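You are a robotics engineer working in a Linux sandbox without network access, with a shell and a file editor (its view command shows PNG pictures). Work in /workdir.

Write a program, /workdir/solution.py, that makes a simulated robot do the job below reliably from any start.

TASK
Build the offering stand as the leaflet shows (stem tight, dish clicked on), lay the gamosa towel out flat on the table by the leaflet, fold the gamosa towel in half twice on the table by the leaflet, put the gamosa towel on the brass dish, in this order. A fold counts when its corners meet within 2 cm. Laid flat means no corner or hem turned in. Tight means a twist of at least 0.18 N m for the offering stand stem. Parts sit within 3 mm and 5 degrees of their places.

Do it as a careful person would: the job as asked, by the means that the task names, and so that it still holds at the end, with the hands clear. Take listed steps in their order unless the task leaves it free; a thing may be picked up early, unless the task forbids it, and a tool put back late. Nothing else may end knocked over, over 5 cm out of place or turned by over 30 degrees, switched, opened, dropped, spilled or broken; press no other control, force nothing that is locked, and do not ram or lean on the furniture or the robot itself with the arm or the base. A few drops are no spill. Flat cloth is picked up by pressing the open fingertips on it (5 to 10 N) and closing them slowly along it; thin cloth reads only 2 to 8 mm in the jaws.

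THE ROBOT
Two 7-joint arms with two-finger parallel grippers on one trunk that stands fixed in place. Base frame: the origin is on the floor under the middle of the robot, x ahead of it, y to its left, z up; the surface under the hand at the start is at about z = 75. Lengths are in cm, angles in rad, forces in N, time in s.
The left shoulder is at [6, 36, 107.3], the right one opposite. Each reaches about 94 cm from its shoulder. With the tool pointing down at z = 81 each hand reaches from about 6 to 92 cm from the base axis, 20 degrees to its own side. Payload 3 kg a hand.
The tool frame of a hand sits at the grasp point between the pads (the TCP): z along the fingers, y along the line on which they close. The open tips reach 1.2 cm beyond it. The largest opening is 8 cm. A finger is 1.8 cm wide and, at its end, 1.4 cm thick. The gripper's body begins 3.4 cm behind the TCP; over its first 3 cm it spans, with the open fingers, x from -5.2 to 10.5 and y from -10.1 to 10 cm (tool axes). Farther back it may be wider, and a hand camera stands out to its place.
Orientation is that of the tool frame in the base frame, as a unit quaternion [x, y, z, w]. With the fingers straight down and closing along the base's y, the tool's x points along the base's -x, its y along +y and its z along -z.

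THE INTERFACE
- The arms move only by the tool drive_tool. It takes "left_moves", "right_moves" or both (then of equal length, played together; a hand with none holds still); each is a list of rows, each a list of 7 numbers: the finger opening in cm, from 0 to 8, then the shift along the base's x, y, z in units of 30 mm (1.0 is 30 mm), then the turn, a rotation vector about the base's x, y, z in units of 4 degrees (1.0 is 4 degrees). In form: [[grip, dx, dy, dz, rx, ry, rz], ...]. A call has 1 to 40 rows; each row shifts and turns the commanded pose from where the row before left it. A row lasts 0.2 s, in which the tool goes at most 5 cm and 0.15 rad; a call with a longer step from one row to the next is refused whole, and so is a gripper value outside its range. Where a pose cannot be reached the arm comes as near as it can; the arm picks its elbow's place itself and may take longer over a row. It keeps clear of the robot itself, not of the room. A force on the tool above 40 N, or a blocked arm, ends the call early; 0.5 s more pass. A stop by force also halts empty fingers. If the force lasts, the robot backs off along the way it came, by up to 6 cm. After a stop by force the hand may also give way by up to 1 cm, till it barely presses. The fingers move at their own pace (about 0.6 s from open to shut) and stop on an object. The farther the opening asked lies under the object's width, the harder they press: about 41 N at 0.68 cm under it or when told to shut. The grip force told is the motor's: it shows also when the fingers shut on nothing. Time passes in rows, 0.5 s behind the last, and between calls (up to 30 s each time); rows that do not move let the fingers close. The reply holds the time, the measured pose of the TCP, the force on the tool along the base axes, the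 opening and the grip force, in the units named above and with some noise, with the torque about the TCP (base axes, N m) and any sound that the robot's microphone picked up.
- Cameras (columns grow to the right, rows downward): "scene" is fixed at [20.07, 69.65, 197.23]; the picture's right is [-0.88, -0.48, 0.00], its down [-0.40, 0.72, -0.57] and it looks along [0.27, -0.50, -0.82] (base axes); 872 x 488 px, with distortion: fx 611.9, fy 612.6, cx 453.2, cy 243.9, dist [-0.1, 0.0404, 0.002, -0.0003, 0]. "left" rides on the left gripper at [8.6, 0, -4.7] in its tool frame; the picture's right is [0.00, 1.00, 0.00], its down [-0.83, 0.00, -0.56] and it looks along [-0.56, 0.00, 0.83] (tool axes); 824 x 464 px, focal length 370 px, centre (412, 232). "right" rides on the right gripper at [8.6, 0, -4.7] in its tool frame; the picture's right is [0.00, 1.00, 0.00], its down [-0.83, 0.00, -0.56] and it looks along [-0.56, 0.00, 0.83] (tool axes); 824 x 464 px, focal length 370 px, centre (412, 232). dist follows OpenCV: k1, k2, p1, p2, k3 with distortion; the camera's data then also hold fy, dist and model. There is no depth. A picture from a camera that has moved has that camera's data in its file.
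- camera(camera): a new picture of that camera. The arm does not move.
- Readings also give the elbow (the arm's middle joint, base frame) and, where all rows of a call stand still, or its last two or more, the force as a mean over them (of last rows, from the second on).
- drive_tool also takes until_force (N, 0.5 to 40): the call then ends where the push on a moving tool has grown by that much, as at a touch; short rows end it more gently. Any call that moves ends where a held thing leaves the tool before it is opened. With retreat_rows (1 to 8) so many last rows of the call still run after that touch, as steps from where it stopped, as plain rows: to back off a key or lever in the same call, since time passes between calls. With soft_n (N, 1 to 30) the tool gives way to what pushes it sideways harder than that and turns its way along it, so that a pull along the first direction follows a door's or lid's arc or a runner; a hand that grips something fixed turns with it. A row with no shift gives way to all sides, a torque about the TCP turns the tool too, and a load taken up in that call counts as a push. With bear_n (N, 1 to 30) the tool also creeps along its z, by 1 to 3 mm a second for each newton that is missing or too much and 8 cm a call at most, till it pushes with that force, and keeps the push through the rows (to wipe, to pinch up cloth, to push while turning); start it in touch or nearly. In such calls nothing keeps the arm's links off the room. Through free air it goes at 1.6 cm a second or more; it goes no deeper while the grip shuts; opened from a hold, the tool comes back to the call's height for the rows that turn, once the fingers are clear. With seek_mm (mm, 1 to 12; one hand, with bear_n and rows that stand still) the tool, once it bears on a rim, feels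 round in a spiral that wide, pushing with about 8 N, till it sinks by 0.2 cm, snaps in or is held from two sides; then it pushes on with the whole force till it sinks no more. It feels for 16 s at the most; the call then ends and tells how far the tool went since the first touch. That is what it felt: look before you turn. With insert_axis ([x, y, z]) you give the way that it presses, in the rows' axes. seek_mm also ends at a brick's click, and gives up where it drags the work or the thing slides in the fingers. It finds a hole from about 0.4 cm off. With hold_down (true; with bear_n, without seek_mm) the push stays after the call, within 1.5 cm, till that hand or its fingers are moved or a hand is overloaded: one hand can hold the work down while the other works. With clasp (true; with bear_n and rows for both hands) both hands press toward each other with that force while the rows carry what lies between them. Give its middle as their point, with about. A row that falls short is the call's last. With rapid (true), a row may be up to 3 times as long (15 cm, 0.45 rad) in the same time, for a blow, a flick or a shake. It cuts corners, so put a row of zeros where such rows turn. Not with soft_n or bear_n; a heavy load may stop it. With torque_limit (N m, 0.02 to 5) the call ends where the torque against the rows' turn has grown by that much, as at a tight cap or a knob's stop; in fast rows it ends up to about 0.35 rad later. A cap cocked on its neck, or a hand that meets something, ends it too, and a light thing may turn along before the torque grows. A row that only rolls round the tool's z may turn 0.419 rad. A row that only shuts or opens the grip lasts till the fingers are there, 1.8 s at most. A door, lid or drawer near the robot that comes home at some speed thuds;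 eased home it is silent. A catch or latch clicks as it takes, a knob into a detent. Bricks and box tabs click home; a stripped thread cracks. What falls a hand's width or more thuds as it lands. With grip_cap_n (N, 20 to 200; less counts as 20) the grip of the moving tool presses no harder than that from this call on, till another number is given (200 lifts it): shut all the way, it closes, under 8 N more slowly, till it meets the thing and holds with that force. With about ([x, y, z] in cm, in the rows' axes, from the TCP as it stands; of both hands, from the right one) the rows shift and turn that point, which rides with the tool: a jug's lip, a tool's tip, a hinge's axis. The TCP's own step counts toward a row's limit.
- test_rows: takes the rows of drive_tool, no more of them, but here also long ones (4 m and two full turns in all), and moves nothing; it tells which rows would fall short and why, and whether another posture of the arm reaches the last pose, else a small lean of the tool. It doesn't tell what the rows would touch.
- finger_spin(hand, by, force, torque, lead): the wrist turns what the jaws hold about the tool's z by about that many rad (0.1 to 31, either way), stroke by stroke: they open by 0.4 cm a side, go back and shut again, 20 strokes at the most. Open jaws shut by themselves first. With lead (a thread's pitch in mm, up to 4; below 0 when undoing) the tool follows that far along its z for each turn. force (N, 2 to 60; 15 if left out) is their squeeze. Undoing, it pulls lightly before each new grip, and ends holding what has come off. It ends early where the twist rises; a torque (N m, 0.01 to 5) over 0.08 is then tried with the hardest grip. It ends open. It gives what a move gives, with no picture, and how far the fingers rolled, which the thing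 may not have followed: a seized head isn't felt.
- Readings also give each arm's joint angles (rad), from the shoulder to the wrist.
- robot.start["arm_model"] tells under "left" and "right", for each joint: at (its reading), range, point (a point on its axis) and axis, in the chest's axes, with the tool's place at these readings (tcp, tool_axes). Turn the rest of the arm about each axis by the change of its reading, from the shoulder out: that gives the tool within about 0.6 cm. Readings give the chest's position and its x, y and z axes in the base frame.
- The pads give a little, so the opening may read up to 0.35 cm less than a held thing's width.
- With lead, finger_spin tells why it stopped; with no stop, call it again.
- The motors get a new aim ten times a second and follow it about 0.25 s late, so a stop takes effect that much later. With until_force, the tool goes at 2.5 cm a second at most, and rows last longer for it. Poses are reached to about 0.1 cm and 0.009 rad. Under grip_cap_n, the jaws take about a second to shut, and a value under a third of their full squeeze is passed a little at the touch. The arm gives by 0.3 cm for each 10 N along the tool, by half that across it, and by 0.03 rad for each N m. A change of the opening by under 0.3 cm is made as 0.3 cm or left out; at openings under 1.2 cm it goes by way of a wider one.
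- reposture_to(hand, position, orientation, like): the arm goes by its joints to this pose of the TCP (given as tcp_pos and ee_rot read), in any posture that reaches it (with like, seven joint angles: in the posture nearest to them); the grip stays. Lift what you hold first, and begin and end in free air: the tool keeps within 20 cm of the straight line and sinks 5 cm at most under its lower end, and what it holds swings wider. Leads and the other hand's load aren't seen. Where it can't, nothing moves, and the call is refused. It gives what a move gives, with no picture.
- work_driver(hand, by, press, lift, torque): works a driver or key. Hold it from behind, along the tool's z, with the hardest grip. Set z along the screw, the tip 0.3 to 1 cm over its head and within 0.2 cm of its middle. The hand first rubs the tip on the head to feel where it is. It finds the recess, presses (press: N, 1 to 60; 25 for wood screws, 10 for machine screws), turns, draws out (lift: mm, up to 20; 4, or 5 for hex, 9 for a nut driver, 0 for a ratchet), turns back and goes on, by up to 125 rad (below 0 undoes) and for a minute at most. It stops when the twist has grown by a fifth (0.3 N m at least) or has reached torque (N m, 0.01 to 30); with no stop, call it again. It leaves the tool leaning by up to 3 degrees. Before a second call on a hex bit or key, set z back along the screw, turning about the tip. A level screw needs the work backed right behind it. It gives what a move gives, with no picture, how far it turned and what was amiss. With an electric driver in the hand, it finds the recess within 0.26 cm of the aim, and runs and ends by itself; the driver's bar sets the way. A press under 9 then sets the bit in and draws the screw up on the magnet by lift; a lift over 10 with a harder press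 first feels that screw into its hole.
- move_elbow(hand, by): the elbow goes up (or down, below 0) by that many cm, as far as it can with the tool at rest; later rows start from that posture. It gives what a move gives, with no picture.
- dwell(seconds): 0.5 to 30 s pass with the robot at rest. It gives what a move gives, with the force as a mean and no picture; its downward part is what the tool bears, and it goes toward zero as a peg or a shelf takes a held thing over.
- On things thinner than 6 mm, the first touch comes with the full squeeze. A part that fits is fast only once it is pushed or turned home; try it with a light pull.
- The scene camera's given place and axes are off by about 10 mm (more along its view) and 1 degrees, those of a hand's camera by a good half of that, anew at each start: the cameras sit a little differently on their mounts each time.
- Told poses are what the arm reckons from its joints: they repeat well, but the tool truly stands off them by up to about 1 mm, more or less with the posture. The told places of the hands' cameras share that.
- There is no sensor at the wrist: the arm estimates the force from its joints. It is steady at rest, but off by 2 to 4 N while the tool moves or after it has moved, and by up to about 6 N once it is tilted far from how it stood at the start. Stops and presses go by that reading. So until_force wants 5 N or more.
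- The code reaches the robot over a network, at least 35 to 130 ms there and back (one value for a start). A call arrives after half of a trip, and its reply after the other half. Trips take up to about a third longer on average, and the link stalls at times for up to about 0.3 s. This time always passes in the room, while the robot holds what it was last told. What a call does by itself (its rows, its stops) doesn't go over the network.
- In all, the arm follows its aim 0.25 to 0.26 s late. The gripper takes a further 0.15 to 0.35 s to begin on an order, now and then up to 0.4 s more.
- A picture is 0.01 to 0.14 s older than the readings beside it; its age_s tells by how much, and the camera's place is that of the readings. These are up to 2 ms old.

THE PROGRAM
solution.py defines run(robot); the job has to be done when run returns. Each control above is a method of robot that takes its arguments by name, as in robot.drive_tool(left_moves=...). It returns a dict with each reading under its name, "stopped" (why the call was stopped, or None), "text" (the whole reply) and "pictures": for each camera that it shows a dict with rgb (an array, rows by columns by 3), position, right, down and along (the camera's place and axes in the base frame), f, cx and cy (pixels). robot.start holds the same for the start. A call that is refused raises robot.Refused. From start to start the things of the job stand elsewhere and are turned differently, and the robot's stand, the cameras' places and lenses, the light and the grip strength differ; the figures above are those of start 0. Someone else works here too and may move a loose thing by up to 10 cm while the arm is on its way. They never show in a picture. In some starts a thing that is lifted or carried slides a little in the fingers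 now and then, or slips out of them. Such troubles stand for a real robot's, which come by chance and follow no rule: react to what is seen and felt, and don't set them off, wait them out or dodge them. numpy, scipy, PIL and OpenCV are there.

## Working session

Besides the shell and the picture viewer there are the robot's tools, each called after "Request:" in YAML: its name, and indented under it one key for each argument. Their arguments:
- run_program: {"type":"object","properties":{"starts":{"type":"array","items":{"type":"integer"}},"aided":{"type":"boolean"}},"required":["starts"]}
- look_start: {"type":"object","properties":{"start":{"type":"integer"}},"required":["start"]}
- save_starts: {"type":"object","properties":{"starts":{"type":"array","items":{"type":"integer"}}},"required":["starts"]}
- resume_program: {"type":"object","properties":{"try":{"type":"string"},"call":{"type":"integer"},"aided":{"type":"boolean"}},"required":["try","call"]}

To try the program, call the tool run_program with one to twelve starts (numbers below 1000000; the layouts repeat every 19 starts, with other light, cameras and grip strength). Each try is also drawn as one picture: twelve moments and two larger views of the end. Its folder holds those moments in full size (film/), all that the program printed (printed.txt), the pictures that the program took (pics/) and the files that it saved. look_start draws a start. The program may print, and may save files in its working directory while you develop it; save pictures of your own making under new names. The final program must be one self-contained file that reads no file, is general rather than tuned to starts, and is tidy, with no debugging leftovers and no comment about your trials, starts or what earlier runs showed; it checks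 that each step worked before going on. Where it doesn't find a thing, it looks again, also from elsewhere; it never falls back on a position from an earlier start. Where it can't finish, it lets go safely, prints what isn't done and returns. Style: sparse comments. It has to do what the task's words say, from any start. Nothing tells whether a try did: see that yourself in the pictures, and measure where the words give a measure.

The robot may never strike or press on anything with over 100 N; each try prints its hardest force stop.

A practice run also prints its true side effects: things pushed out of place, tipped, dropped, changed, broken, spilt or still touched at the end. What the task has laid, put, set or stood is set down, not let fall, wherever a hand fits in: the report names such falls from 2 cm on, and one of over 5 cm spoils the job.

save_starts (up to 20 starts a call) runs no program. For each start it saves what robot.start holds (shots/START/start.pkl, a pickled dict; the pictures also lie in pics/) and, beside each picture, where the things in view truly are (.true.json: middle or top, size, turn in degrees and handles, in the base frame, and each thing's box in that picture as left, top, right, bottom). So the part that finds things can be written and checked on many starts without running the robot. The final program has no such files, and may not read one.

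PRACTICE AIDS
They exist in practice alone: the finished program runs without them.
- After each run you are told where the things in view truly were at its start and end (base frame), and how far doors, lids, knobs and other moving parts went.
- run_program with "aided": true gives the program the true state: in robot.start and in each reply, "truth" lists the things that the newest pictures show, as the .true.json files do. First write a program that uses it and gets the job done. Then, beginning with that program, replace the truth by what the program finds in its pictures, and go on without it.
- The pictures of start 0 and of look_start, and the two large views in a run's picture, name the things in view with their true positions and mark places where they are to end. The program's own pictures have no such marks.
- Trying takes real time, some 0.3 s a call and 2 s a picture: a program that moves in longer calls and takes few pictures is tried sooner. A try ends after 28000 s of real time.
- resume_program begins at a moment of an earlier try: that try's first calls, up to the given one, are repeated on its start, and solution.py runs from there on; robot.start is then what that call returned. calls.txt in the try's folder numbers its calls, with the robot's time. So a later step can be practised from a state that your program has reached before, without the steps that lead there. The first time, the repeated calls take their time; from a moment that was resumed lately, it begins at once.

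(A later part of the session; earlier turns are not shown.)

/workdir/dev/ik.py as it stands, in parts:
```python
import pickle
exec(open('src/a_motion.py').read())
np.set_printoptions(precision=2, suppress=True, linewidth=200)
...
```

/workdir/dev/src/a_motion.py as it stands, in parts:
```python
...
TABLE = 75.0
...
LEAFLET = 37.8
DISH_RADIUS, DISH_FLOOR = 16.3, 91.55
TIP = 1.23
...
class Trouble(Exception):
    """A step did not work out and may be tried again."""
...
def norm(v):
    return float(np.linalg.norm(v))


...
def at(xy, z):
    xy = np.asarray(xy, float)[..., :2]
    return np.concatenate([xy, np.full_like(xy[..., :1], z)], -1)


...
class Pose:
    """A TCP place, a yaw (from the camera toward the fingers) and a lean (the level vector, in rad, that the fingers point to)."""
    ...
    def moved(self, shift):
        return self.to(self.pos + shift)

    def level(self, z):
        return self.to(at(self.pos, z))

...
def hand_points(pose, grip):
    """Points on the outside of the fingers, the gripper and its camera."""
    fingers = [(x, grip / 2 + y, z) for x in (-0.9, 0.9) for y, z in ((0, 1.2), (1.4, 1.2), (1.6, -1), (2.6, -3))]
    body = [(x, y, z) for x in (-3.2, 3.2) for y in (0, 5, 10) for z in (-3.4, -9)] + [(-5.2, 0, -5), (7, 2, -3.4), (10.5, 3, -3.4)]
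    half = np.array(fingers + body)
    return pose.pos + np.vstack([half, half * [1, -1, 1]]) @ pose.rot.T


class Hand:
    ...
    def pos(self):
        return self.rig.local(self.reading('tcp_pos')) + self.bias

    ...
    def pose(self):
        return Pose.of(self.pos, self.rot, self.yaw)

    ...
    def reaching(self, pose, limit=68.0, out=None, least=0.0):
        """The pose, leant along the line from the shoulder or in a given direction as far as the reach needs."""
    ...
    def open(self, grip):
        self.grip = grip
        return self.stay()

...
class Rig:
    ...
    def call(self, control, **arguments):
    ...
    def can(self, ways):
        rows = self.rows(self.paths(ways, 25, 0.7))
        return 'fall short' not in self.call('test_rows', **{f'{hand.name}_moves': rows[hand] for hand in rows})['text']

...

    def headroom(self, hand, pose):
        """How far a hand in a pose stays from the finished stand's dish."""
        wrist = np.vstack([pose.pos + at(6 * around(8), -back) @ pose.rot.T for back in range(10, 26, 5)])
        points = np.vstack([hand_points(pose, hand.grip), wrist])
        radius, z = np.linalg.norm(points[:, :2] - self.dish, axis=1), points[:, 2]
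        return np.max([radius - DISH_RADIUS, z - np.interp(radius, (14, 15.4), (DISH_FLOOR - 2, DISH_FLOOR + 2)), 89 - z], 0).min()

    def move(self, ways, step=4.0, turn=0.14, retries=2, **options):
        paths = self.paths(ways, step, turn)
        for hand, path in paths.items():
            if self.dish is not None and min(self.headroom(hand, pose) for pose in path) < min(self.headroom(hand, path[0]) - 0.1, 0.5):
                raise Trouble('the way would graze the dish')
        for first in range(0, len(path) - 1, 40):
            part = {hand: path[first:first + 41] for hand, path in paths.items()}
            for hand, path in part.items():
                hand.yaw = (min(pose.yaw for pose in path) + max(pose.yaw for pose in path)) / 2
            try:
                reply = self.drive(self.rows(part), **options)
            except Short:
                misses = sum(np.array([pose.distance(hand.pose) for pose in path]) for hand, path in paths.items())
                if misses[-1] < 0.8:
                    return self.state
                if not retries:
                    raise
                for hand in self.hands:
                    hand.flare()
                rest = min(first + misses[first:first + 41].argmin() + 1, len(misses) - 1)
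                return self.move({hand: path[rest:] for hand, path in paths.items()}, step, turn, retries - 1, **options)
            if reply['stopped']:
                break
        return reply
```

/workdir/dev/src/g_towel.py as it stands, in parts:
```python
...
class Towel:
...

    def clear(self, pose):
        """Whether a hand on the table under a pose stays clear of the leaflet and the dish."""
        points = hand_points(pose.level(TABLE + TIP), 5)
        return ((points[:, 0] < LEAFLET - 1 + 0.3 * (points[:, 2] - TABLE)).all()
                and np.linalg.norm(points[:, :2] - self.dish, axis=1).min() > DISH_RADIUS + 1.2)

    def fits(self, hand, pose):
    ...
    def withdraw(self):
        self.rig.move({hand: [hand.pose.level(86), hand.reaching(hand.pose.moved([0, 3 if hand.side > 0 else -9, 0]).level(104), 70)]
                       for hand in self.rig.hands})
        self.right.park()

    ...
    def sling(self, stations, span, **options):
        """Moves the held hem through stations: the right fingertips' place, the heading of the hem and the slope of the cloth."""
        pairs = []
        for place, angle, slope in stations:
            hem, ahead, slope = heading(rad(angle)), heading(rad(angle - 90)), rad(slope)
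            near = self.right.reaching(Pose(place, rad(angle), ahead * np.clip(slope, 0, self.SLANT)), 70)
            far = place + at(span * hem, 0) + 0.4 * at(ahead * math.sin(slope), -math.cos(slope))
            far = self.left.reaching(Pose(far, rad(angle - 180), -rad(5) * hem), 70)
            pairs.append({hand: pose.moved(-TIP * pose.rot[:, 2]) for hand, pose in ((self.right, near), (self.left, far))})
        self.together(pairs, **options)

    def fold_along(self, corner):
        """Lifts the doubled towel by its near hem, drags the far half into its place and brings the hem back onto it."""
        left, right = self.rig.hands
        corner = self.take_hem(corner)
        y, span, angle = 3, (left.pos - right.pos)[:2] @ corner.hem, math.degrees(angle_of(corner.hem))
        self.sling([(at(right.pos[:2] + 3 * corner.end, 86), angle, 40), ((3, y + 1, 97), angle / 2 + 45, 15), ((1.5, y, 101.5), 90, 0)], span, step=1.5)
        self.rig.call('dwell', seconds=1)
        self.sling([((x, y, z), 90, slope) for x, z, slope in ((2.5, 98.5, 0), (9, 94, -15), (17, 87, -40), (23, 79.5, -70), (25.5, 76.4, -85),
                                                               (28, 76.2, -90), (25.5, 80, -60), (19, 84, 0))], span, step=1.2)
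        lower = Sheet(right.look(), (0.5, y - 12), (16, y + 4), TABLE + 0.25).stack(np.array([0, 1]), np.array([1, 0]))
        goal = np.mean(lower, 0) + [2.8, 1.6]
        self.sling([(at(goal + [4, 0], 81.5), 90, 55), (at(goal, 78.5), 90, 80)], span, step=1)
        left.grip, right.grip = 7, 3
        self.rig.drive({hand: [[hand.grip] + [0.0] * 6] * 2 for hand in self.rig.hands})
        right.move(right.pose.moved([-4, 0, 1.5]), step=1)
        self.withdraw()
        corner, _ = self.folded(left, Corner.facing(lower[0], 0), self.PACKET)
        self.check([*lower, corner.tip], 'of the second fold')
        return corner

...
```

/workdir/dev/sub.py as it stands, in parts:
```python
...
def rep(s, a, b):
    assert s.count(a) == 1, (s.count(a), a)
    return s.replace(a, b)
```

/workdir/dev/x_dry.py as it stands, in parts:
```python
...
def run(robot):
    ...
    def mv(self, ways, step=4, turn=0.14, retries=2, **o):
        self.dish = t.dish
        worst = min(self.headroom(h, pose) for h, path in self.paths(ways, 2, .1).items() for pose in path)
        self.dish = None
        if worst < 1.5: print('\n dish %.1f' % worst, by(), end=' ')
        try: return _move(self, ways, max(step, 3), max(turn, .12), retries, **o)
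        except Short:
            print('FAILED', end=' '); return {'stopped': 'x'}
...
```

```bash
cd /workdir/dev; cat sub.py; python3 - <<'EOF'
from sub import *
s=open('src/g_towel.py').read()
s=rep(s,'''    def clear(self, pose):
        """Whether a hand on the table under a pose stays clear of the leaflet and the dish."""
        points = hand_points(pose.level(TABLE + TIP), 5)
        return ((points[:, 0] < LEAFLET - 1 + 0.3 * (points[:, 2] - TABLE)).all()
                and np.linalg.norm(points[:, :2] - self.dish, axis=1).min() > DISH_RADIUS + 1.2)
''','''    def clear(self, pose):
        """Whether a hand on the table under a pose stays clear of the leaflet and the dish."""
        points = hand_points(pose.level(TABLE + TIP), 5)
        return ((points[:, 0] < LEAFLET - 1 + 0.3 * (points[:, 2] - TABLE)).all()
                and min(self.rig.headroom(pose.level(z), 5) for z in range(76, 92, 3)) > 1.2)
''')
s=rep(s,'''        self.rig.move({hand: [hand.pose.level(86), hand.reaching(hand.pose.moved([0, 3 if hand.side > 0 else -9, 0]).level(104), 70)]
                       for hand in self.rig.hands})''','''        self.rig.move({hand: [hand.reaching(hand.pose.moved([0, hand.side * aside, 0]).level(z), 71)
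                              for aside, z in ((0, 86), (1, 97), (6 - 3 * hand.side, 104))] for hand in self.rig.hands})''')
s=rep(s,"far = self.left.reaching(Pose(far, rad(angle - 180), -rad(5) * hem), 70)","far = self.left.reaching(Pose(far, rad(angle - 180), -rad(8) * hem), 70)")
s=rep(s,"self.sling([(at(right.pos[:2] + 3 * corner.end, 86), angle, 40), ((3, y + 1, 97), angle / 2 + 45, 15), ((1.5, y, 101.5), 90, 0)], span, step=1.5)",
"self.sling([(at(right.pos[:2] + 4 * corner.end, 85), 0.8 * angle + 18, 22), ((4, y + 1, 96), 0.3 * angle + 63, 0), ((1.5, y, 101.5), 90, 0)],\n                   span, step=1.5, turn=0.1)")
open('src/g_towel.py','w').write(s)
s=open('src/a_motion.py').read()
s=rep(s,'''    def headroom(self, hand, pose):''','''    def headroom(self, pose, grip):''')
s=rep(s,"points = np.vstack([hand_points(pose, hand.grip), wrist])","points = np.vstack([hand_points(pose, grip), wrist])")
s=rep(s,'''    def move(self, ways, step=4.0, turn=0.14, retries=2, **options):
        paths = self.paths(ways, step, turn)
        for hand, path in paths.items():
            if self.dish is not None and min(self.headroom(hand, pose) for pose in path) < min(self.headroom(hand, path[0]) - 0.1, 0.5):
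                raise Trouble('the way would graze the dish')
''','''    def grazes(self, ways):
        for hand, path in self.paths(ways, 2.5, 0.14).items() if self.dish is not None else ():
            rooms = [self.headroom(pose, hand.grip) for pose in path]
            if min(rooms) < min(rooms[0] - 0.1, 0.4):
                return True
        return False

    def move(self, ways, step=4.0, turn=0.14, retries=2, **options):
        if self.grazes(ways):
            raise Trouble('the way would graze the dish')
        paths = self.paths(ways, step, turn)
''')
s=rep(s,"return 'fall short' not in self.call(","return not self.grazes(ways) and 'fall short' not in self.call(")
open('src/a_motion.py','w').write(s)
s=open('x_dry.py').read().replace("self.headroom(h, pose)","self.headroom(pose, h.grip)"); open('x_dry.py','w').write(s)
EOF
./build.sh x_hook.py x_tow.py x_full.py
```

```text
import re
def sub(name, new, s):
    m=re.search(r'    def %s\(.*?(?=\n    def |\n\n\n|\Z)'%name, s, re.S); assert m, name
    return s[:m.start()]+new.strip('\n')+'\n'+s[m.end():] if new else s[:m.start()]+s[m.end()+1:]
def rep(s, a, b):
    assert s.count(a) == 1, (s.count(a), a)
    return s.replace(a, b)
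1881 ../solution.py
```

Request:
run_program:
  starts: [171,172,173,174,175,176,177,178,179,180,184,187]
  aided: true

```text
start 171: the program crashed; ended at 0 s after 0 calls; force stops 0; side effects: none; picture: runs/128_start171/film.png
truly, at the start (base frame, cm): offering stand foot middle [77.1, -29.2, 80.3], turned -91.0 degrees; petal ring middle [59.9, -17.0, 75.6], turned -21.0 degrees; silver collar middle [61.4, -27.8, 76.0], turned -9.0 degrees; offering stand stem middle [60.2, -37.5, 77.4], turned -160.0 degrees; brass dish middle [74.0, -4.0, 76.7], turned -90.0 degrees; gamosa towel middle [67.5, 26.8, 76.9], its own corners [[61.2, 30.7, 76.1], [61.1, 17.8, 78.3], [70.0, 12.1, 76.1], [73.4, 31.9, 75.1]], 28% lying open; table by the leaflet top [74.5, 0.0, 75.0], turned -90.0 degrees; brass dish top [74.0, -4.0, 76.5], turned -90.0 degrees
truly, at the end (base frame, cm): offering stand foot middle [77.1, -29.2, 80.3], turned -91.0 degrees; petal ring middle [59.9, -17.0, 75.6], turned -21.0 degrees; silver collar middle [61.4, -27.8, 76.0], turned -9.0 degrees; offering stand stem middle [60.2, -37.5, 77.4], turned -160.0 degrees; brass dish middle [74.0, -4.0, 76.7], turned -90.0 degrees; gamosa towel middle [67.5, 26.8, 76.9], its own corners [[61.2, 30.7, 76.1], [61.1, 17.8, 78.3], [70.0, 12.1, 76.1], [73.4, 31.9, 75.1]], 28% lying open; table by the leaflet top [74.5, 0.0, 75.0], turned -90.0 degrees; brass dish top [74.0, -4.0, 76.5], turned -90.0 degrees

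END real 0 cpu 0  robot 0
Traceback (most recent call last):
  File "solution.py", line 1879, in run
    try: _run(robot)
         ~~~~^^^^^^^
  File "solution.py", line 1779, in run
    views = persist('find the table', lambda: survey(rig), lambda: [hand.park() for hand in rig.hands], 3)
  File "solution.py", line 667, in persist
    return step()
  File "solution.py", line 1779, in <lambda>
    views = persist('find the table', lambda: survey(rig), lambda: [hand.park() for hand in rig.hands], 3)
                                              ~~~~~~^^^^^
  File "solution.py", line 517, in survey
    rig.move({hand: [viewpoint(np.array([x, y * hand.side, z]), rad(yaw) * hand.side, rad(tilt))] for hand in rig.hands})
    ~~~~~~~~^^^^^^^^^^^^^^^^^^^^^^^^^^^^^^^^^^^^^^^^^^^^^^^^^^^^^^^^^^^^^^^^^^^^^^^^^^^^^^^^^^^^^^^^^^^^^^^^^^^^^^^^^^^^^
  File "solution.py", line 331, in move
    for first in range(0, len(path) - 1, 40):
                              ^^^^
UnboundLocalError: cannot access local variable 'path' where it is not associated with a value

start 172: the program crashed; ended at 0 s after 0 calls; force stops 0; side effects: none; picture: runs/128_start172/film.png
truly, at the start (base frame, cm): offering stand foot middle [70.2, -34.2, 80.3], turned -90.0 degrees; petal ring middle [55.2, -24.2, 75.6], turned 9.0 degrees; silver collar middle [54.6, -32.8, 76.0], turned -16.0 degrees; offering stand stem middle [54.6, -42.1, 77.4], turned -167.0 degrees; brass dish middle [69.0, -9.0, 76.7], turned -90.0 degrees; gamosa towel middle [62.5, 21.8, 76.9], its own corners [[56.2, 25.7, 76.1], [56.1, 12.8, 78.3], [65.0, 7.1, 76.1], [68.4, 26.9, 75.1]], 28% lying open; table by the leaflet top [69.5, -5.0, 75.0], turned -90.0 degrees; brass dish top [69.0, -9.0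, 76.5], turned -90.0 degrees; offering stand leaflet middle [95.0, -5.0, 88.3], turned -90.0 degrees
truly, at the end (base frame, cm): offering stand foot middle [70.2, -34.2, 80.3], turned -90.0 degrees; petal ring middle [55.2, -24.2, 75.6], turned 9.0 degrees; silver collar middle [54.6, -32.8, 76.0], turned -16.0 degrees; offering stand stem middle [54.6, -42.1, 77.4], turned -167.0 degrees; brass dish middle [69.0, -9.0, 76.7], turned -90.0 degrees; gamosa towel middle [62.5, 21.8, 76.9], its own corners [[56.2, 25.7, 76.1], [56.1, 12.8, 78.3], [65.0, 7.1, 76.1], [68.4, 26.9, 75.1]], 28% lying open; table by the leaflet top [69.5, -5.0, 75.0], turned -90.0 degrees; brass dish top [69.0, -9.0, 76.5], turned -90.0 degrees; offering stand leaflet middle [95.0, -5.0, 88.3], turned -90.0 degrees

END real 0 cpu 0  robot 0
Traceback (most recent call last):
  File "solution.py", line 1879, in run
    try: _run(robot)
         ~~~~^^^^^^^
  File "solution.py", line 1779, in run
    views = persist('find the table', lambda: survey(rig), lambda: [hand.park() for hand in rig.hands], 3)
  File "solution.py", line 667, in persist
    return step()
  File "solution.py", line 1779, in <lambda>
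    views = persist('find the table', lambda: survey(rig), lambda: [hand.park() for hand in rig.hands], 3)
                                              ~~~~~~^^^^^
  File "solution.py", line 517, in survey
    rig.move({hand: [viewpoint(np.array([x, y * hand.side, z]), rad(yaw) * hand.side, rad(tilt))] for hand in rig.hands})
    ~~~~~~~~^^^^^^^^^^^^^^^^^^^^^^^^^^^^^^^^^^^^^^^^^^^^^^^^^^^^^^^^^^^^^^^^^^^^^^^^^^^^^^^^^^^^^^^^^^^^^^^^^^^^^^^^^^^^^
  File "solution.py", line 331, in move
    for first in range(0, len(path) - 1, 40):
                              ^^^^
UnboundLocalError: cannot access local variable 'path' where it is not associated with a value

start 173: the program crashed; ended at 0 s after 0 calls; force stops 0; side effects: none; picture: runs/128_start173/film.png
truly, at the start (base frame, cm): offering stand foot middle [65.0, -30.5, 80.3], turned -90.0 degrees; petal ring middle [48.4, -17.5, 75.6], turned 8.0 degrees; silver collar middle [50.0, -28.0, 76.0], turned 5.0 degrees; offering stand stem middle [49.0, -37.3, 77.4], turned -170.0 degrees; brass dish middle [64.0, -4.0, 76.7], turned -90.0 degrees; gamosa towel middle [57.5, 26.8, 76.9], its own corners [[51.2, 30.7, 76.1], [51.1, 17.8, 78.3], [60.0, 12.1, 76.1], [63.4, 31.9, 75.1]], 28% lying open; table by the leaflet top [64.5, 0.0, 75.0], turned -90.0 degrees; brass dish top [64.0, -4.0, 76.5], turned -90.0 degrees
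truly, at the end (base frame, cm): offering stand foot middle [65.0, -30.5, 80.3], turned -90.0 degrees; petal ring middle [48.4, -17.5, 75.6], turned 8.0 degrees; silver collar middle [50.0, -28.0, 76.0], turned 5.0 degrees; offering stand stem middle [49.0, -37.3, 77.4], turned -170.0 degrees; brass dish middle [64.0, -4.0, 76.7], turned -90.0 degrees; gamosa towel middle [57.5, 26.8, 76.9], its own corners [[51.2, 30.7, 76.1], [51.1, 17.8, 78.3], [60.0, 12.1, 76.1], [63.4, 31.9, 75.1]], 28% lying open; table by the leaflet top [64.5, 0.0, 75.0], turned -90.0 degrees; brass dish top [64.0, -4.0, 76.5], turned -90.0 degrees

END real 0 cpu 0  robot 0
Traceback (most recent call last):
  File "solution.py", line 1879, in run
    try: _run(robot)
         ~~~~^^^^^^^
  File "solution.py", line 1779, in run
    views = persist('find the table', lambda: survey(rig), lambda: [hand.park() for hand in rig.hands], 3)
  File "solution.py", line 667, in persist
    return step()
  File "solution.py", line 1779, in <lambda>
    views = persist('find the table', lambda: survey(rig), lambda: [hand.park() for hand in rig.hands], 3)
                                              ~~~~~~^^^^^
  File "solution.py", line 517, in survey
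    rig.move({hand: [viewpoint(np.array([x, y * hand.side, z]), rad(yaw) * hand.side, rad(tilt))] for hand in rig.hands})
    ~~~~~~~~^^^^^^^^^^^^^^^^^^^^^^^^^^^^^^^^^^^^^^^^^^^^^^^^^^^^^^^^^^^^^^^^^^^^^^^^^^^^^^^^^^^^^^^^^^^^^^^^^^^^^^^^^^^^^
  File "solution.py", line 331, in move
    for first in range(0, len(path) - 1, 40):
                              ^^^^
UnboundLocalError: cannot access local variable 'path' where it is not associated with a value

start 174: the program crashed; ended at 0 s after 0 calls; force stops 0; side effects: none; picture: runs/128_start174/film.png
truly, at the start (base frame, cm): offering stand foot middle [73.2, -29.8, 80.3], turned -87.0 degrees; petal ring middle [57.4, -17.4, 75.6], turned -4.0 degrees; silver collar middle [59.5, -28.3, 76.0], turned 0.0 degrees; offering stand stem middle [56.9, -36.8, 77.4], turned -170.0 degrees; brass dish middle [74.0, -4.0, 76.7], turned -90.0 degrees; gamosa towel middle [67.5, 26.8, 76.9], its own corners [[61.2, 30.7, 76.1], [61.1, 17.8, 78.3], [70.0, 12.1, 76.1], [73.4, 31.9, 75.1]], 28% lying open; table by the leaflet top [74.5, 0.0, 75.0], turned -90.0 degrees; brass dish top [74.0, -4.0, 76.5], turned -90.0 degrees
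truly, at the end (base frame, cm): offering stand foot middle [73.2, -29.8, 80.3], turned -87.0 degrees; petal ring middle [57.4, -17.4, 75.6], turned -4.0 degrees; silver collar middle [59.5, -28.3, 76.0], turned 0.0 degrees; offering stand stem middle [56.9, -36.8, 77.4], turned -170.0 degrees; brass dish middle [74.0, -4.0, 76.7], turned -90.0 degrees; gamosa towel middle [67.5, 26.8, 76.9], its own corners [[61.2, 30.7, 76.1], [61.1, 17.8, 78.3], [70.0, 12.1, 76.1], [73.4, 31.9, 75.1]], 28% lying open; table by the leaflet top [74.5, 0.0, 75.0], turned -90.0 degrees; brass dish top [74.0, -4.0, 76.5], turned -90.0 degrees

END real 0 cpu 0  robot 0
Traceback (most recent call last):
  File "solution.py", line 1879, in run
    try: _run(robot)
         ~~~~^^^^^^^
  File "solution.py", line 1779, in run
    views = persist('find the table', lambda: survey(rig), lambda: [hand.park() for hand in rig.hands], 3)
  File "solution.py", line 667, in persist
    return step()
  File "solution.py", line 1779, in <lambda>
    views = persist('find the table', lambda: survey(rig), lambda: [hand.park() for hand in rig.hands], 3)
                                              ~~~~~~^^^^^
  File "solution.py", line 517, in survey
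    rig.move({hand: [viewpoint(np.array([x, y * hand.side, z]), rad(yaw) * hand.side, rad(tilt))] for hand in rig.hands})
    ~~~~~~~~^^^^^^^^^^^^^^^^^^^^^^^^^^^^^^^^^^^^^^^^^^^^^^^^^^^^^^^^^^^^^^^^^^^^^^^^^^^^^^^^^^^^^^^^^^^^^^^^^^^^^^^^^^^^^
  File "solution.py", line 331, in move
    for first in range(0, len(path) - 1, 40):
                              ^^^^
UnboundLocalError: cannot access local variable 'path' where it is not associated with a value

start 175: the program crashed; ended at 0 s after 0 calls; force stops 0; side effects: none; picture: runs/128_start175/film.png
truly, at the start (base frame, cm): offering stand foot middle [60.0, -35.5, 80.3], turned -90.0 degrees; petal ring middle [46.0, -24.7, 75.6], turned 20.0 degrees; silver collar middle [44.3, -33.3, 76.0], turned 2.0 degrees; offering stand stem middle [42.0, -42.8, 77.4], turned -153.0 degrees; brass dish middle [59.0, -9.0, 76.7], turned -90.0 degrees; gamosa towel middle [52.5, 21.8, 76.9], its own corners [[46.2, 25.7, 76.1], [46.1, 12.8, 78.3], [55.0, 7.1, 76.1], [58.4, 26.9, 75.1]], 28% lying open; table by the leaflet top [59.5, -5.0, 75.0], turned -90.0 degrees; brass dish top [59.0, -9.0, 76.5], turned -90.0 degrees; offering stand leaflet middle [85.0, -5.0, 88.3], turned -90.0 degrees
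truly, at the end (base frame, cm): offering stand foot middle [60.0, -35.5, 80.3], turned -90.0 degrees; petal ring middle [46.0, -24.7, 75.6], turned 20.0 degrees; silver collar middle [44.3, -33.3, 76.0], turned 2.0 degrees; offering stand stem middle [42.0, -42.8, 77.4], turned -153.0 degrees; brass dish middle [59.0, -9.0, 76.7], turned -90.0 degrees; gamosa towel middle [52.5, 21.8, 76.9], its own corners [[46.2, 25.7, 76.1], [46.1, 12.8, 78.3], [55.0, 7.1, 76.1], [58.4, 26.9, 75.1]], 28% lying open; table by the leaflet top [59.5, -5.0, 75.0], turned -90.0 degrees; brass dish top [59.0, -9.0, 76.5], turned -90.0 degrees; offering stand leaflet middle [85.0, -5.0, 88.3], turned -90.0 degrees

END real 0 cpu 0  robot 0
Traceback (most recent call last):
  File "solution.py", line 1879, in run
    try: _run(robot)
         ~~~~^^^^^^^
  File "solution.py", line 1779, in run
    views = persist('find the table', lambda: survey(rig), lambda: [hand.park() for hand in rig.hands], 3)
  File "solution.py", line 667, in persist
    return step()
  File "solution.py", line 1779, in <lambda>
    views = persist('find the table', lambda: survey(rig), lambda: [hand.park() for hand in rig.hands], 3)
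                                              ~~~~~~^^^^^
  File "solution.py", line 517, in survey
    rig.move({hand: [viewpoint(np.array([x, y * hand.side, z]), rad(yaw) * hand.side, rad(tilt))] for hand in rig.hands})
    ~~~~~~~~^^^^^^^^^^^^^^^^^^^^^^^^^^^^^^^^^^^^^^^^^^^^^^^^^^^^^^^^^^^^^^^^^^^^^^^^^^^^^^^^^^^^^^^^^^^^^^^^^^^^^^^^^^^^^
  File "solution.py", line 331, in move
    for first in range(0, len(path) - 1, 40):
                              ^^^^
UnboundLocalError: cannot access local variable 'path' where it is not associated with a value

start 176: the program crashed; ended at 0 s after 0 calls; force stops 0; side effects: none; picture: runs/128_start176/film.png
truly, at the start (base frame, cm): offering stand foot middle [61.0, -39.9, 80.3], turned -91.0 degrees; petal ring middle [43.5, -27.0, 75.6], turned 20.0 degrees; silver collar middle [43.2, -37.3, 76.0], turned -3.0 degrees; offering stand stem middle [45.6, -47.0, 77.5], turned -105.0 degrees; brass dish middle [59.0, -14.0, 76.7], turned -90.0 degrees; gamosa towel middle [52.5, 16.8, 76.9], its own corners [[46.2, 20.7, 76.1], [46.1, 7.8, 78.3], [55.0, 2.1, 76.1], [58.4, 21.9, 75.1]], 28% lying open; table by the leaflet top [59.5, -10.0, 75.0], turned -90.0 degrees; brass dish top [59.0, -14.0, 76.5], turned -90.0 degrees; offering stand leaflet middle [85.0, -10.0, 88.3], turned -90.0 degrees
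truly, at the end (base frame, cm): offering stand foot middle [61.0, -39.9, 80.3], turned -91.0 degrees; petal ring middle [43.5, -27.0, 75.6], turned 20.0 degrees; silver collar middle [43.2, -37.3, 76.0], turned -3.0 degrees; offering stand stem middle [45.6, -47.0, 77.5], turned -105.0 degrees; brass dish middle [59.0, -14.0, 76.7], turned -90.0 degrees; gamosa towel middle [52.5, 16.8, 76.9], its own corners [[46.2, 20.7, 76.1], [46.1, 7.8, 78.3], [55.0, 2.1, 76.1], [58.4, 21.9, 75.1]], 28% lying open; table by the leaflet top [59.5, -10.0, 75.0], turned -90.0 degrees; brass dish top [59.0, -14.0, 76.5], turned -90.0 degrees; offering stand leaflet middle [85.0, -10.0, 88.3], turned -90.0 degrees

END real 0 cpu 0  robot 0
Traceback (most recent call last):
  File "solution.py", line 1879, in run
    try: _run(robot)
         ~~~~^^^^^^^
  File "solution.py", line 1779, in run
    views = persist('find the table', lambda: survey(rig), lambda: [hand.park() for hand in rig.hands], 3)
  File "solution.py", line 667, in persist
    return step()
  File "solution.py", line 1779, in <lambda>
    views = persist('find the table', lambda: survey(rig), lambda: [hand.park() for hand in rig.hands], 3)
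                                              ~~~~~~^^^^^
  File "solution.py", line 517, in survey
    rig.move({hand: [viewpoint(np.array([x, y * hand.side, z]), rad(yaw) * hand.side, rad(tilt))] for hand in rig.hands})
    ~~~~~~~~^^^^^^^^^^^^^^^^^^^^^^^^^^^^^^^^^^^^^^^^^^^^^^^^^^^^^^^^^^^^^^^^^^^^^^^^^^^^^^^^^^^^^^^^^^^^^^^^^^^^^^^^^^^^^
  File "solution.py", line 331, in move
    for first in range(0, len(path) - 1, 40):
                              ^^^^
UnboundLocalError: cannot access local variable 'path' where it is not associated with a value

start 177: the program crashed; ended at 0 s after 0 calls; force stops 0; side effects: none; picture: runs/128_start177/film.png
truly, at the start (base frame, cm): offering stand foot middle [72.9, -34.6, 80.3], turned -85.0 degrees; petal ring middle [57.3, -24.8, 75.6], turned -6.0 degrees; silver collar middle [53.4, -32.9, 76.0], turned 0.0 degrees; offering stand stem middle [55.9, -42.3, 77.4], turned -160.0 degrees; brass dish middle [69.0, -9.0, 76.7], turned -90.0 degrees; gamosa towel middle [62.5, 21.8, 76.9], its own corners [[56.2, 25.7, 76.1], [56.1, 12.8, 78.3], [65.0, 7.1, 76.1], [68.4, 26.9, 75.1]], 28% lying open; table by the leaflet top [69.5, -5.0, 75.0], turned -90.0 degrees; brass dish top [69.0, -9.0, 76.5], turned -90.0 degrees
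truly, at the end (base frame, cm): offering stand foot middle [72.9, -34.6, 80.3], turned -85.0 degrees; petal ring middle [57.3, -24.8, 75.6], turned -6.0 degrees; silver collar middle [53.4, -32.9, 76.0], turned 0.0 degrees; offering stand stem middle [55.9, -42.3, 77.4], turned -160.0 degrees; brass dish middle [69.0, -9.0, 76.7], turned -90.0 degrees; gamosa towel middle [62.5, 21.8, 76.9], its own corners [[56.2, 25.7, 76.1], [56.1, 12.8, 78.3], [65.0, 7.1, 76.1], [68.4, 26.9, 75.1]], 28% lying open; table by the leaflet top [69.5, -5.0, 75.0], turned -90.0 degrees; brass dish top [69.0, -9.0, 76.5], turned -90.0 degrees

END real 0 cpu 0  robot 0
Traceback (most recent call last):
  File "solution.py", line 1879, in run
    try: _run(robot)
         ~~~~^^^^^^^
  File "solution.py", line 1779, in run
    views = persist('find the table', lambda: survey(rig), lambda: [hand.park() for hand in rig.hands], 3)
  File "solution.py", line 667, in persist
    return step()
  File "solution.py", line 1779, in <lambda>
    views = persist('find the table', lambda: survey(rig), lambda: [hand.park() for hand in rig.hands], 3)
                                              ~~~~~~^^^^^
  File "solution.py", line 517, in survey
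    rig.move({hand: [viewpoint(np.array([x, y * hand.side, z]), rad(yaw) * hand.side, rad(tilt))] for hand in rig.hands})
    ~~~~~~~~^^^^^^^^^^^^^^^^^^^^^^^^^^^^^^^^^^^^^^^^^^^^^^^^^^^^^^^^^^^^^^^^^^^^^^^^^^^^^^^^^^^^^^^^^^^^^^^^^^^^^^^^^^^^^
  File "solution.py", line 331, in move
    for first in range(0, len(path) - 1, 40):
                              ^^^^
UnboundLocalError: cannot access local variable 'path' where it is not associated with a value

start 178: the program crashed; ended at 0 s after 0 calls; force stops 0; side effects: none; picture: runs/128_start178/film.png
truly, at the start (base frame, cm): offering stand foot middle [54.1, -35.2, 80.3], turned -89.0 degrees; petal ring middle [42.5, -23.0, 75.6], turned 6.0 degrees; silver collar middle [40.3, -33.6, 76.0], turned 2.0 degrees; offering stand stem middle [36.5, -42.3, 77.4], turned -161.0 degrees; brass dish middle [54.0, -9.0, 76.7], turned -90.0 degrees; gamosa towel middle [47.5, 21.8, 76.9], its own corners [[41.2, 25.7, 76.1], [41.1, 12.8, 78.3], [50.0, 7.1, 76.1], [53.4, 26.9, 75.1]], 28% lying open; table by the leaflet top [54.5, -5.0, 75.0], turned -90.0 degrees; brass dish top [54.0, -9.0, 76.5], turned -90.0 degrees; offering stand leaflet middle [80.0, -5.0, 88.3], turned -90.0 degrees
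truly, at the end (base frame, cm): offering stand foot middle [54.1, -35.2, 80.3], turned -89.0 degrees; petal ring middle [42.5, -23.0, 75.6], turned 6.0 degrees; silver collar middle [40.3, -33.6, 76.0], turned 2.0 degrees; offering stand stem middle [36.5, -42.3, 77.4], turned -161.0 degrees; brass dish middle [54.0, -9.0, 76.7], turned -90.0 degrees; gamosa towel middle [47.5, 21.8, 76.9], its own corners [[41.2, 25.7, 76.1], [41.1, 12.8, 78.3], [50.0, 7.1, 76.1], [53.4, 26.9, 75.1]], 28% lying open; table by the leaflet top [54.5, -5.0, 75.0], turned -90.0 degrees; brass dish top [54.0, -9.0, 76.5], turned -90.0 degrees; offering stand leaflet middle [80.0, -5.0, 88.3], turned -90.0 degrees

END real 0 cpu 0  robot 0
Traceback (most recent call last):
  File "solution.py", line 1879, in run
    try: _run(robot)
         ~~~~^^^^^^^
  File "solution.py", line 1779, in run
    views = persist('find the table', lambda: survey(rig), lambda: [hand.park() for hand in rig.hands], 3)
  File "solution.py", line 667, in persist
    return step()
  File "solution.py", line 1779, in <lambda>
    views = persist('find the table', lambda: survey(rig), lambda: [hand.park() for hand in rig.hands], 3)
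                                              ~~~~~~^^^^^
  File "solution.py", line 517, in survey
    rig.move({hand: [viewpoint(np.array([x, y * hand.side, z]), rad(yaw) * hand.side, rad(tilt))] for hand in rig.hands})
    ~~~~~~~~^^^^^^^^^^^^^^^^^^^^^^^^^^^^^^^^^^^^^^^^^^^^^^^^^^^^^^^^^^^^^^^^^^^^^^^^^^^^^^^^^^^^^^^^^^^^^^^^^^^^^^^^^^^^^
  File "solution.py", line 331, in move
    for first in range(0, len(path) - 1, 40):
                              ^^^^
UnboundLocalError: cannot access local variable 'path' where it is not associated with a value

start 179: the program crashed; ended at 0 s after 0 calls; force stops 0; side effects: none; picture: runs/128_start179/film.png
truly, at the start (base frame, cm): offering stand foot middle [53.9, -29.9, 80.3], turned -87.0 degrees; petal ring middle [39.5, -19.8, 75.6], turned 3.0 degrees; silver collar middle [40.3, -27.2, 76.0], turned -9.0 degrees; offering stand stem middle [39.0, -37.1, 77.4], turned -150.0 degrees; brass dish middle [54.0, -4.0, 76.7], turned -90.0 degrees; gamosa towel middle [47.5, 26.8, 76.9], its own corners [[41.3, 30.7, 76.1], [41.1, 17.8, 78.3], [50.0, 12.0, 76.1], [53.4, 31.8, 75.1]], 28% lying open; table by the leaflet top [54.5, 0.0, 75.0], turned -90.0 degrees; brass dish top [54.0, -4.0, 76.5], turned -90.0 degrees; offering stand leaflet middle [80.0, 0.0, 88.3], turned -90.0 degrees
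truly, at the end (base frame, cm): offering stand foot middle [53.9, -29.9, 80.3], turned -87.0 degrees; petal ring middle [39.5, -19.8, 75.6], turned 3.0 degrees; silver collar middle [40.3, -27.2, 76.0], turned -9.0 degrees; offering stand stem middle [39.0, -37.1, 77.4], turned -150.0 degrees; brass dish middle [54.0, -4.0, 76.7], turned -90.0 degrees; gamosa towel middle [47.5, 26.8, 76.9], its own corners [[41.3, 30.7, 76.1], [41.1, 17.8, 78.3], [50.0, 12.0, 76.1], [53.4, 31.8, 75.1]], 28% lying open; table by the leaflet top [54.5, 0.0, 75.0], turned -90.0 degrees; brass dish top [54.0, -4.0, 76.5], turned -90.0 degrees; offering stand leaflet middle [80.0, 0.0, 88.3], turned -90.0 degrees

END real 0 cpu 0  robot 0
Traceback (most recent call last):
  File "solution.py", line 1879, in run
    try: _run(robot)
         ~~~~^^^^^^^
  File "solution.py", line 1779, in run
    views = persist('find the table', lambda: survey(rig), lambda: [hand.park() for hand in rig.hands], 3)
  File "solution.py", line 667, in persist
    return step()
  File "solution.py", line 1779, in <lambda>
    views = persist('find the table', lambda: survey(rig), lambda: [hand.park() for hand in rig.hands], 3)
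                                              ~~~~~~^^^^^
  File "solution.py", line 517, in survey
    rig.move({hand: [viewpoint(np.array([x, y * hand.side, z]), rad(yaw) * hand.side, rad(tilt))] for hand in rig.hands})
    ~~~~~~~~^^^^^^^^^^^^^^^^^^^^^^^^^^^^^^^^^^^^^^^^^^^^^^^^^^^^^^^^^^^^^^^^^^^^^^^^^^^^^^^^^^^^^^^^^^^^^^^^^^^^^^^^^^^^^
  File "solution.py", line 331, in move
    for first in range(0, len(path) - 1, 40):
                              ^^^^
UnboundLocalError: cannot access local variable 'path' where it is not associated with a value

start 180: the program crashed; ended at 0 s after 0 calls; force stops 0; side effects: none; picture: runs/128_start180/film.png
truly, at the start (base frame, cm): offering stand foot middle [50.0, -35.5, 80.3], turned -90.0 degrees; petal ring middle [35.0, -22.3, 75.6], turned 8.0 degrees; silver collar middle [35.6, -31.8, 76.0], turned -3.0 degrees; offering stand stem middle [31.3, -43.0, 77.4], turned -171.0 degrees; brass dish middle [49.0, -9.0, 76.7], turned -90.0 degrees; gamosa towel middle [42.5, 21.8, 76.9], its own corners [[36.3, 25.7, 76.1], [36.1, 12.8, 78.3], [45.0, 7.0, 76.1], [48.4, 26.8, 75.1]], 28% lying open; table by the leaflet top [49.5, -5.0, 75.0], turned -90.0 degrees; brass dish top [49.0, -9.0, 76.5], turned -90.0 degrees; offering stand leaflet middle [75.0, -5.0, 88.3], turned -90.0 degrees
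truly, at the end (base frame, cm): offering stand foot middle [50.0, -35.5, 80.3], turned -90.0 degrees; petal ring middle [35.0, -22.3, 75.6], turned 8.0 degrees; silver collar middle [35.6, -31.8, 76.0], turned -3.0 degrees; offering stand stem middle [31.3, -43.0, 77.4], turned -171.0 degrees; brass dish middle [49.0, -9.0, 76.7], turned -90.0 degrees; gamosa towel middle [42.5, 21.8, 76.9], its own corners [[36.3, 25.7, 76.1], [36.1, 12.8, 78.3], [45.0, 7.0, 76.1], [48.4, 26.8, 75.1]], 28% lying open; table by the leaflet top [49.5, -5.0, 75.0], turned -90.0 degrees; brass dish top [49.0, -9.0, 76.5], turned -90.0 degrees; offering stand leaflet middle [75.0, -5.0, 88.3], turned -90.0 degrees

END real 0 cpu 0  robot 0
Traceback (most recent call last):
  File "solution.py", line 1879, in run
    try: _run(robot)
         ~~~~^^^^^^^
  File "solution.py", line 1779, in run
    views = persist('find the table', lambda: survey(rig), lambda: [hand.park() for hand in rig.hands], 3)
  File "solution.py", line 667, in persist
    return step()
  File "solution.py", line 1779, in <lambda>
    views = persist('find the table', lambda: survey(rig), lambda: [hand.park() for hand in rig.hands], 3)
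                                              ~~~~~~^^^^^
  File "solution.py", line 517, in survey
    rig.move({hand: [viewpoint(np.array([x, y * hand.side, z]), rad(yaw) * hand.side, rad(tilt))] for hand in rig.hands})
    ~~~~~~~~^^^^^^^^^^^^^^^^^^^^^^^^^^^^^^^^^^^^^^^^^^^^^^^^^^^^^^^^^^^^^^^^^^^^^^^^^^^^^^^^^^^^^^^^^^^^^^^^^^^^^^^^^^^^^
  File "solution.py", line 331, in move
    for first in range(0, len(path) - 1, 40):
                              ^^^^
UnboundLocalError: cannot access local variable 'path' where it is not associated with a value

start 184: the program crashed; ended at 0 s after 0 calls; force stops 0; side effects: none; picture: runs/128_start184/film.png
truly, at the start (base frame, cm): offering stand foot middle [61.3, -19.3, 80.3], turned -89.0 degrees; petal ring middle [42.3, -7.1, 75.6], turned 2.0 degrees; silver collar middle [42.7, -18.5, 76.0], turned -10.0 degrees; offering stand stem middle [43.9, -27.8, 77.4], turned -175.0 degrees; brass dish middle [59.0, 6.0, 76.7], turned -90.0 degrees; gamosa towel middle [52.5, 36.8, 76.9], its own corners [[46.3, 40.7, 76.1], [46.1, 27.8, 78.3], [55.0, 22.0, 76.1], [58.4, 41.8, 75.1]], 28% lying open; table by the leaflet top [59.5, 10.0, 75.0], turned -90.0 degrees; brass dish top [59.0, 6.0, 76.5], turned -90.0 degrees; offering stand leaflet middle [85.0, 10.0, 88.3], turned -90.0 degrees
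truly, at the end (base frame, cm): offering stand foot middle [61.3, -19.3, 80.3], turned -89.0 degrees; petal ring middle [42.3, -7.1, 75.6], turned 2.0 degrees; silver collar middle [42.7, -18.5, 76.0], turned -10.0 degrees; offering stand stem middle [43.9, -27.8, 77.4], turned -175.0 degrees; brass dish middle [59.0, 6.0, 76.7], turned -90.0 degrees; gamosa towel middle [52.5, 36.8, 76.9], its own corners [[46.3, 40.7, 76.1], [46.1, 27.8, 78.3], [55.0, 22.0, 76.1], [58.4, 41.8, 75.1]], 28% lying open; table by the leaflet top [59.5, 10.0, 75.0], turned -90.0 degrees; brass dish top [59.0, 6.0, 76.5], turned -90.0 degrees; offering stand leaflet middle [85.0, 10.0, 88.3], turned -90.0 degrees

END real 0 cpu 0  robot 0
Traceback (most recent call last):
  File "solution.py", line 1879, in run
    try: _run(robot)
         ~~~~^^^^^^^
  File "solution.py", line 1779, in run
    views = persist('find the table', lambda: survey(rig), lambda: [hand.park() for hand in rig.hands], 3)
  File "solution.py", line 667, in persist
    return step()
  File "solution.py", line 1779, in <lambda>
    views = persist('find the table', lambda: survey(rig), lambda: [hand.park() for hand in rig.hands], 3)
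                                              ~~~~~~^^^^^
  File "solution.py", line 517, in survey
    rig.move({hand: [viewpoint(np.array([x, y * hand.side, z]), rad(yaw) * hand.side, rad(tilt))] for hand in rig.hands})
    ~~~~~~~~^^^^^^^^^^^^^^^^^^^^^^^^^^^^^^^^^^^^^^^^^^^^^^^^^^^^^^^^^^^^^^^^^^^^^^^^^^^^^^^^^^^^^^^^^^^^^^^^^^^^^^^^^^^^^
  File "solution.py", line 331, in move
    for first in range(0, len(path) - 1, 40):
                              ^^^^
UnboundLocalError: cannot access local variable 'path' where it is not associated with a value

start 187: the program crashed; ended at 0 s after 0 calls; force stops 0; side effects: none; picture: runs/128_start187/film.png
truly, at the start (base frame, cm): offering stand foot middle [60.4, -29.3, 80.3], turned -91.0 degrees; petal ring middle [44.4, -16.3, 75.6], turned 20.0 degrees; silver collar middle [46.2, -27.7, 76.0], turned 2.0 degrees; offering stand stem middle [45.3, -37.3, 77.4], turned -168.0 degrees; brass dish middle [59.0, -4.0, 76.7], turned -90.0 degrees; gamosa towel middle [52.5, 26.8, 76.9], its own corners [[46.2, 30.7, 76.1], [46.1, 17.8, 78.3], [55.0, 12.1, 76.1], [58.4, 31.9, 75.1]], 28% lying open; table by the leaflet top [59.5, 0.0, 75.0], turned -90.0 degrees; brass dish top [59.0, -4.0, 76.5], turned -90.0 degrees; offering stand leaflet middle [85.0, 0.0, 88.3], turned -90.0 degrees
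truly, at the end (base frame, cm): offering stand foot middle [60.4, -29.3, 80.3], turned -91.0 degrees; petal ring middle [44.4, -16.3, 75.6], turned 20.0 degrees; silver collar middle [46.2, -27.7, 76.0], turned 2.0 degrees; offering stand stem middle [45.3, -37.3, 77.4], turned -168.0 degrees; brass dish middle [59.0, -4.0, 76.7], turned -90.0 degrees; gamosa towel middle [52.5, 26.8, 76.9], its own corners [[46.2, 30.7, 76.1], [46.1, 17.8, 78.3], [55.0, 12.1, 76.1], [58.4, 31.9, 75.1]], 28% lying open; table by the leaflet top [59.5, 0.0, 75.0], turned -90.0 degrees; brass dish top [59.0, -4.0, 76.5], turned -90.0 degrees; offering stand leaflet middle [85.0, 0.0, 88.3], turned -90.0 degrees

END real 0 cpu 0  robot 0
Traceback (most recent call last):
  File "solution.py", line 1879, in run
    try: _run(robot)
         ~~~~^^^^^^^
  File "solution.py", line 1779, in run
    views = persist('find the table', lambda: survey(rig), lambda: [hand.park() for hand in rig.hands], 3)
  File "solution.py", line 667, in persist
    return step()
  File "solution.py", line 1779, in <lambda>
    views = persist('find the table', lambda: survey(rig), lambda: [hand.park() for hand in rig.hands], 3)
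                                              ~~~~~~^^^^^
  File "solution.py", line 517, in survey
    rig.move({hand: [viewpoint(np.array([x, y * hand.side, z]), rad(yaw) * hand.side, rad(tilt))] for hand in rig.hands})
    ~~~~~~~~^^^^^^^^^^^^^^^^^^^^^^^^^^^^^^^^^^^^^^^^^^^^^^^^^^^^^^^^^^^^^^^^^^^^^^^^^^^^^^^^^^^^^^^^^^^^^^^^^^^^^^^^^^^^^
  File "solution.py", line 331, in move
    for first in range(0, len(path) - 1, 40):
                              ^^^^
UnboundLocalError: cannot access local variable 'path' where it is not associated with a value
```

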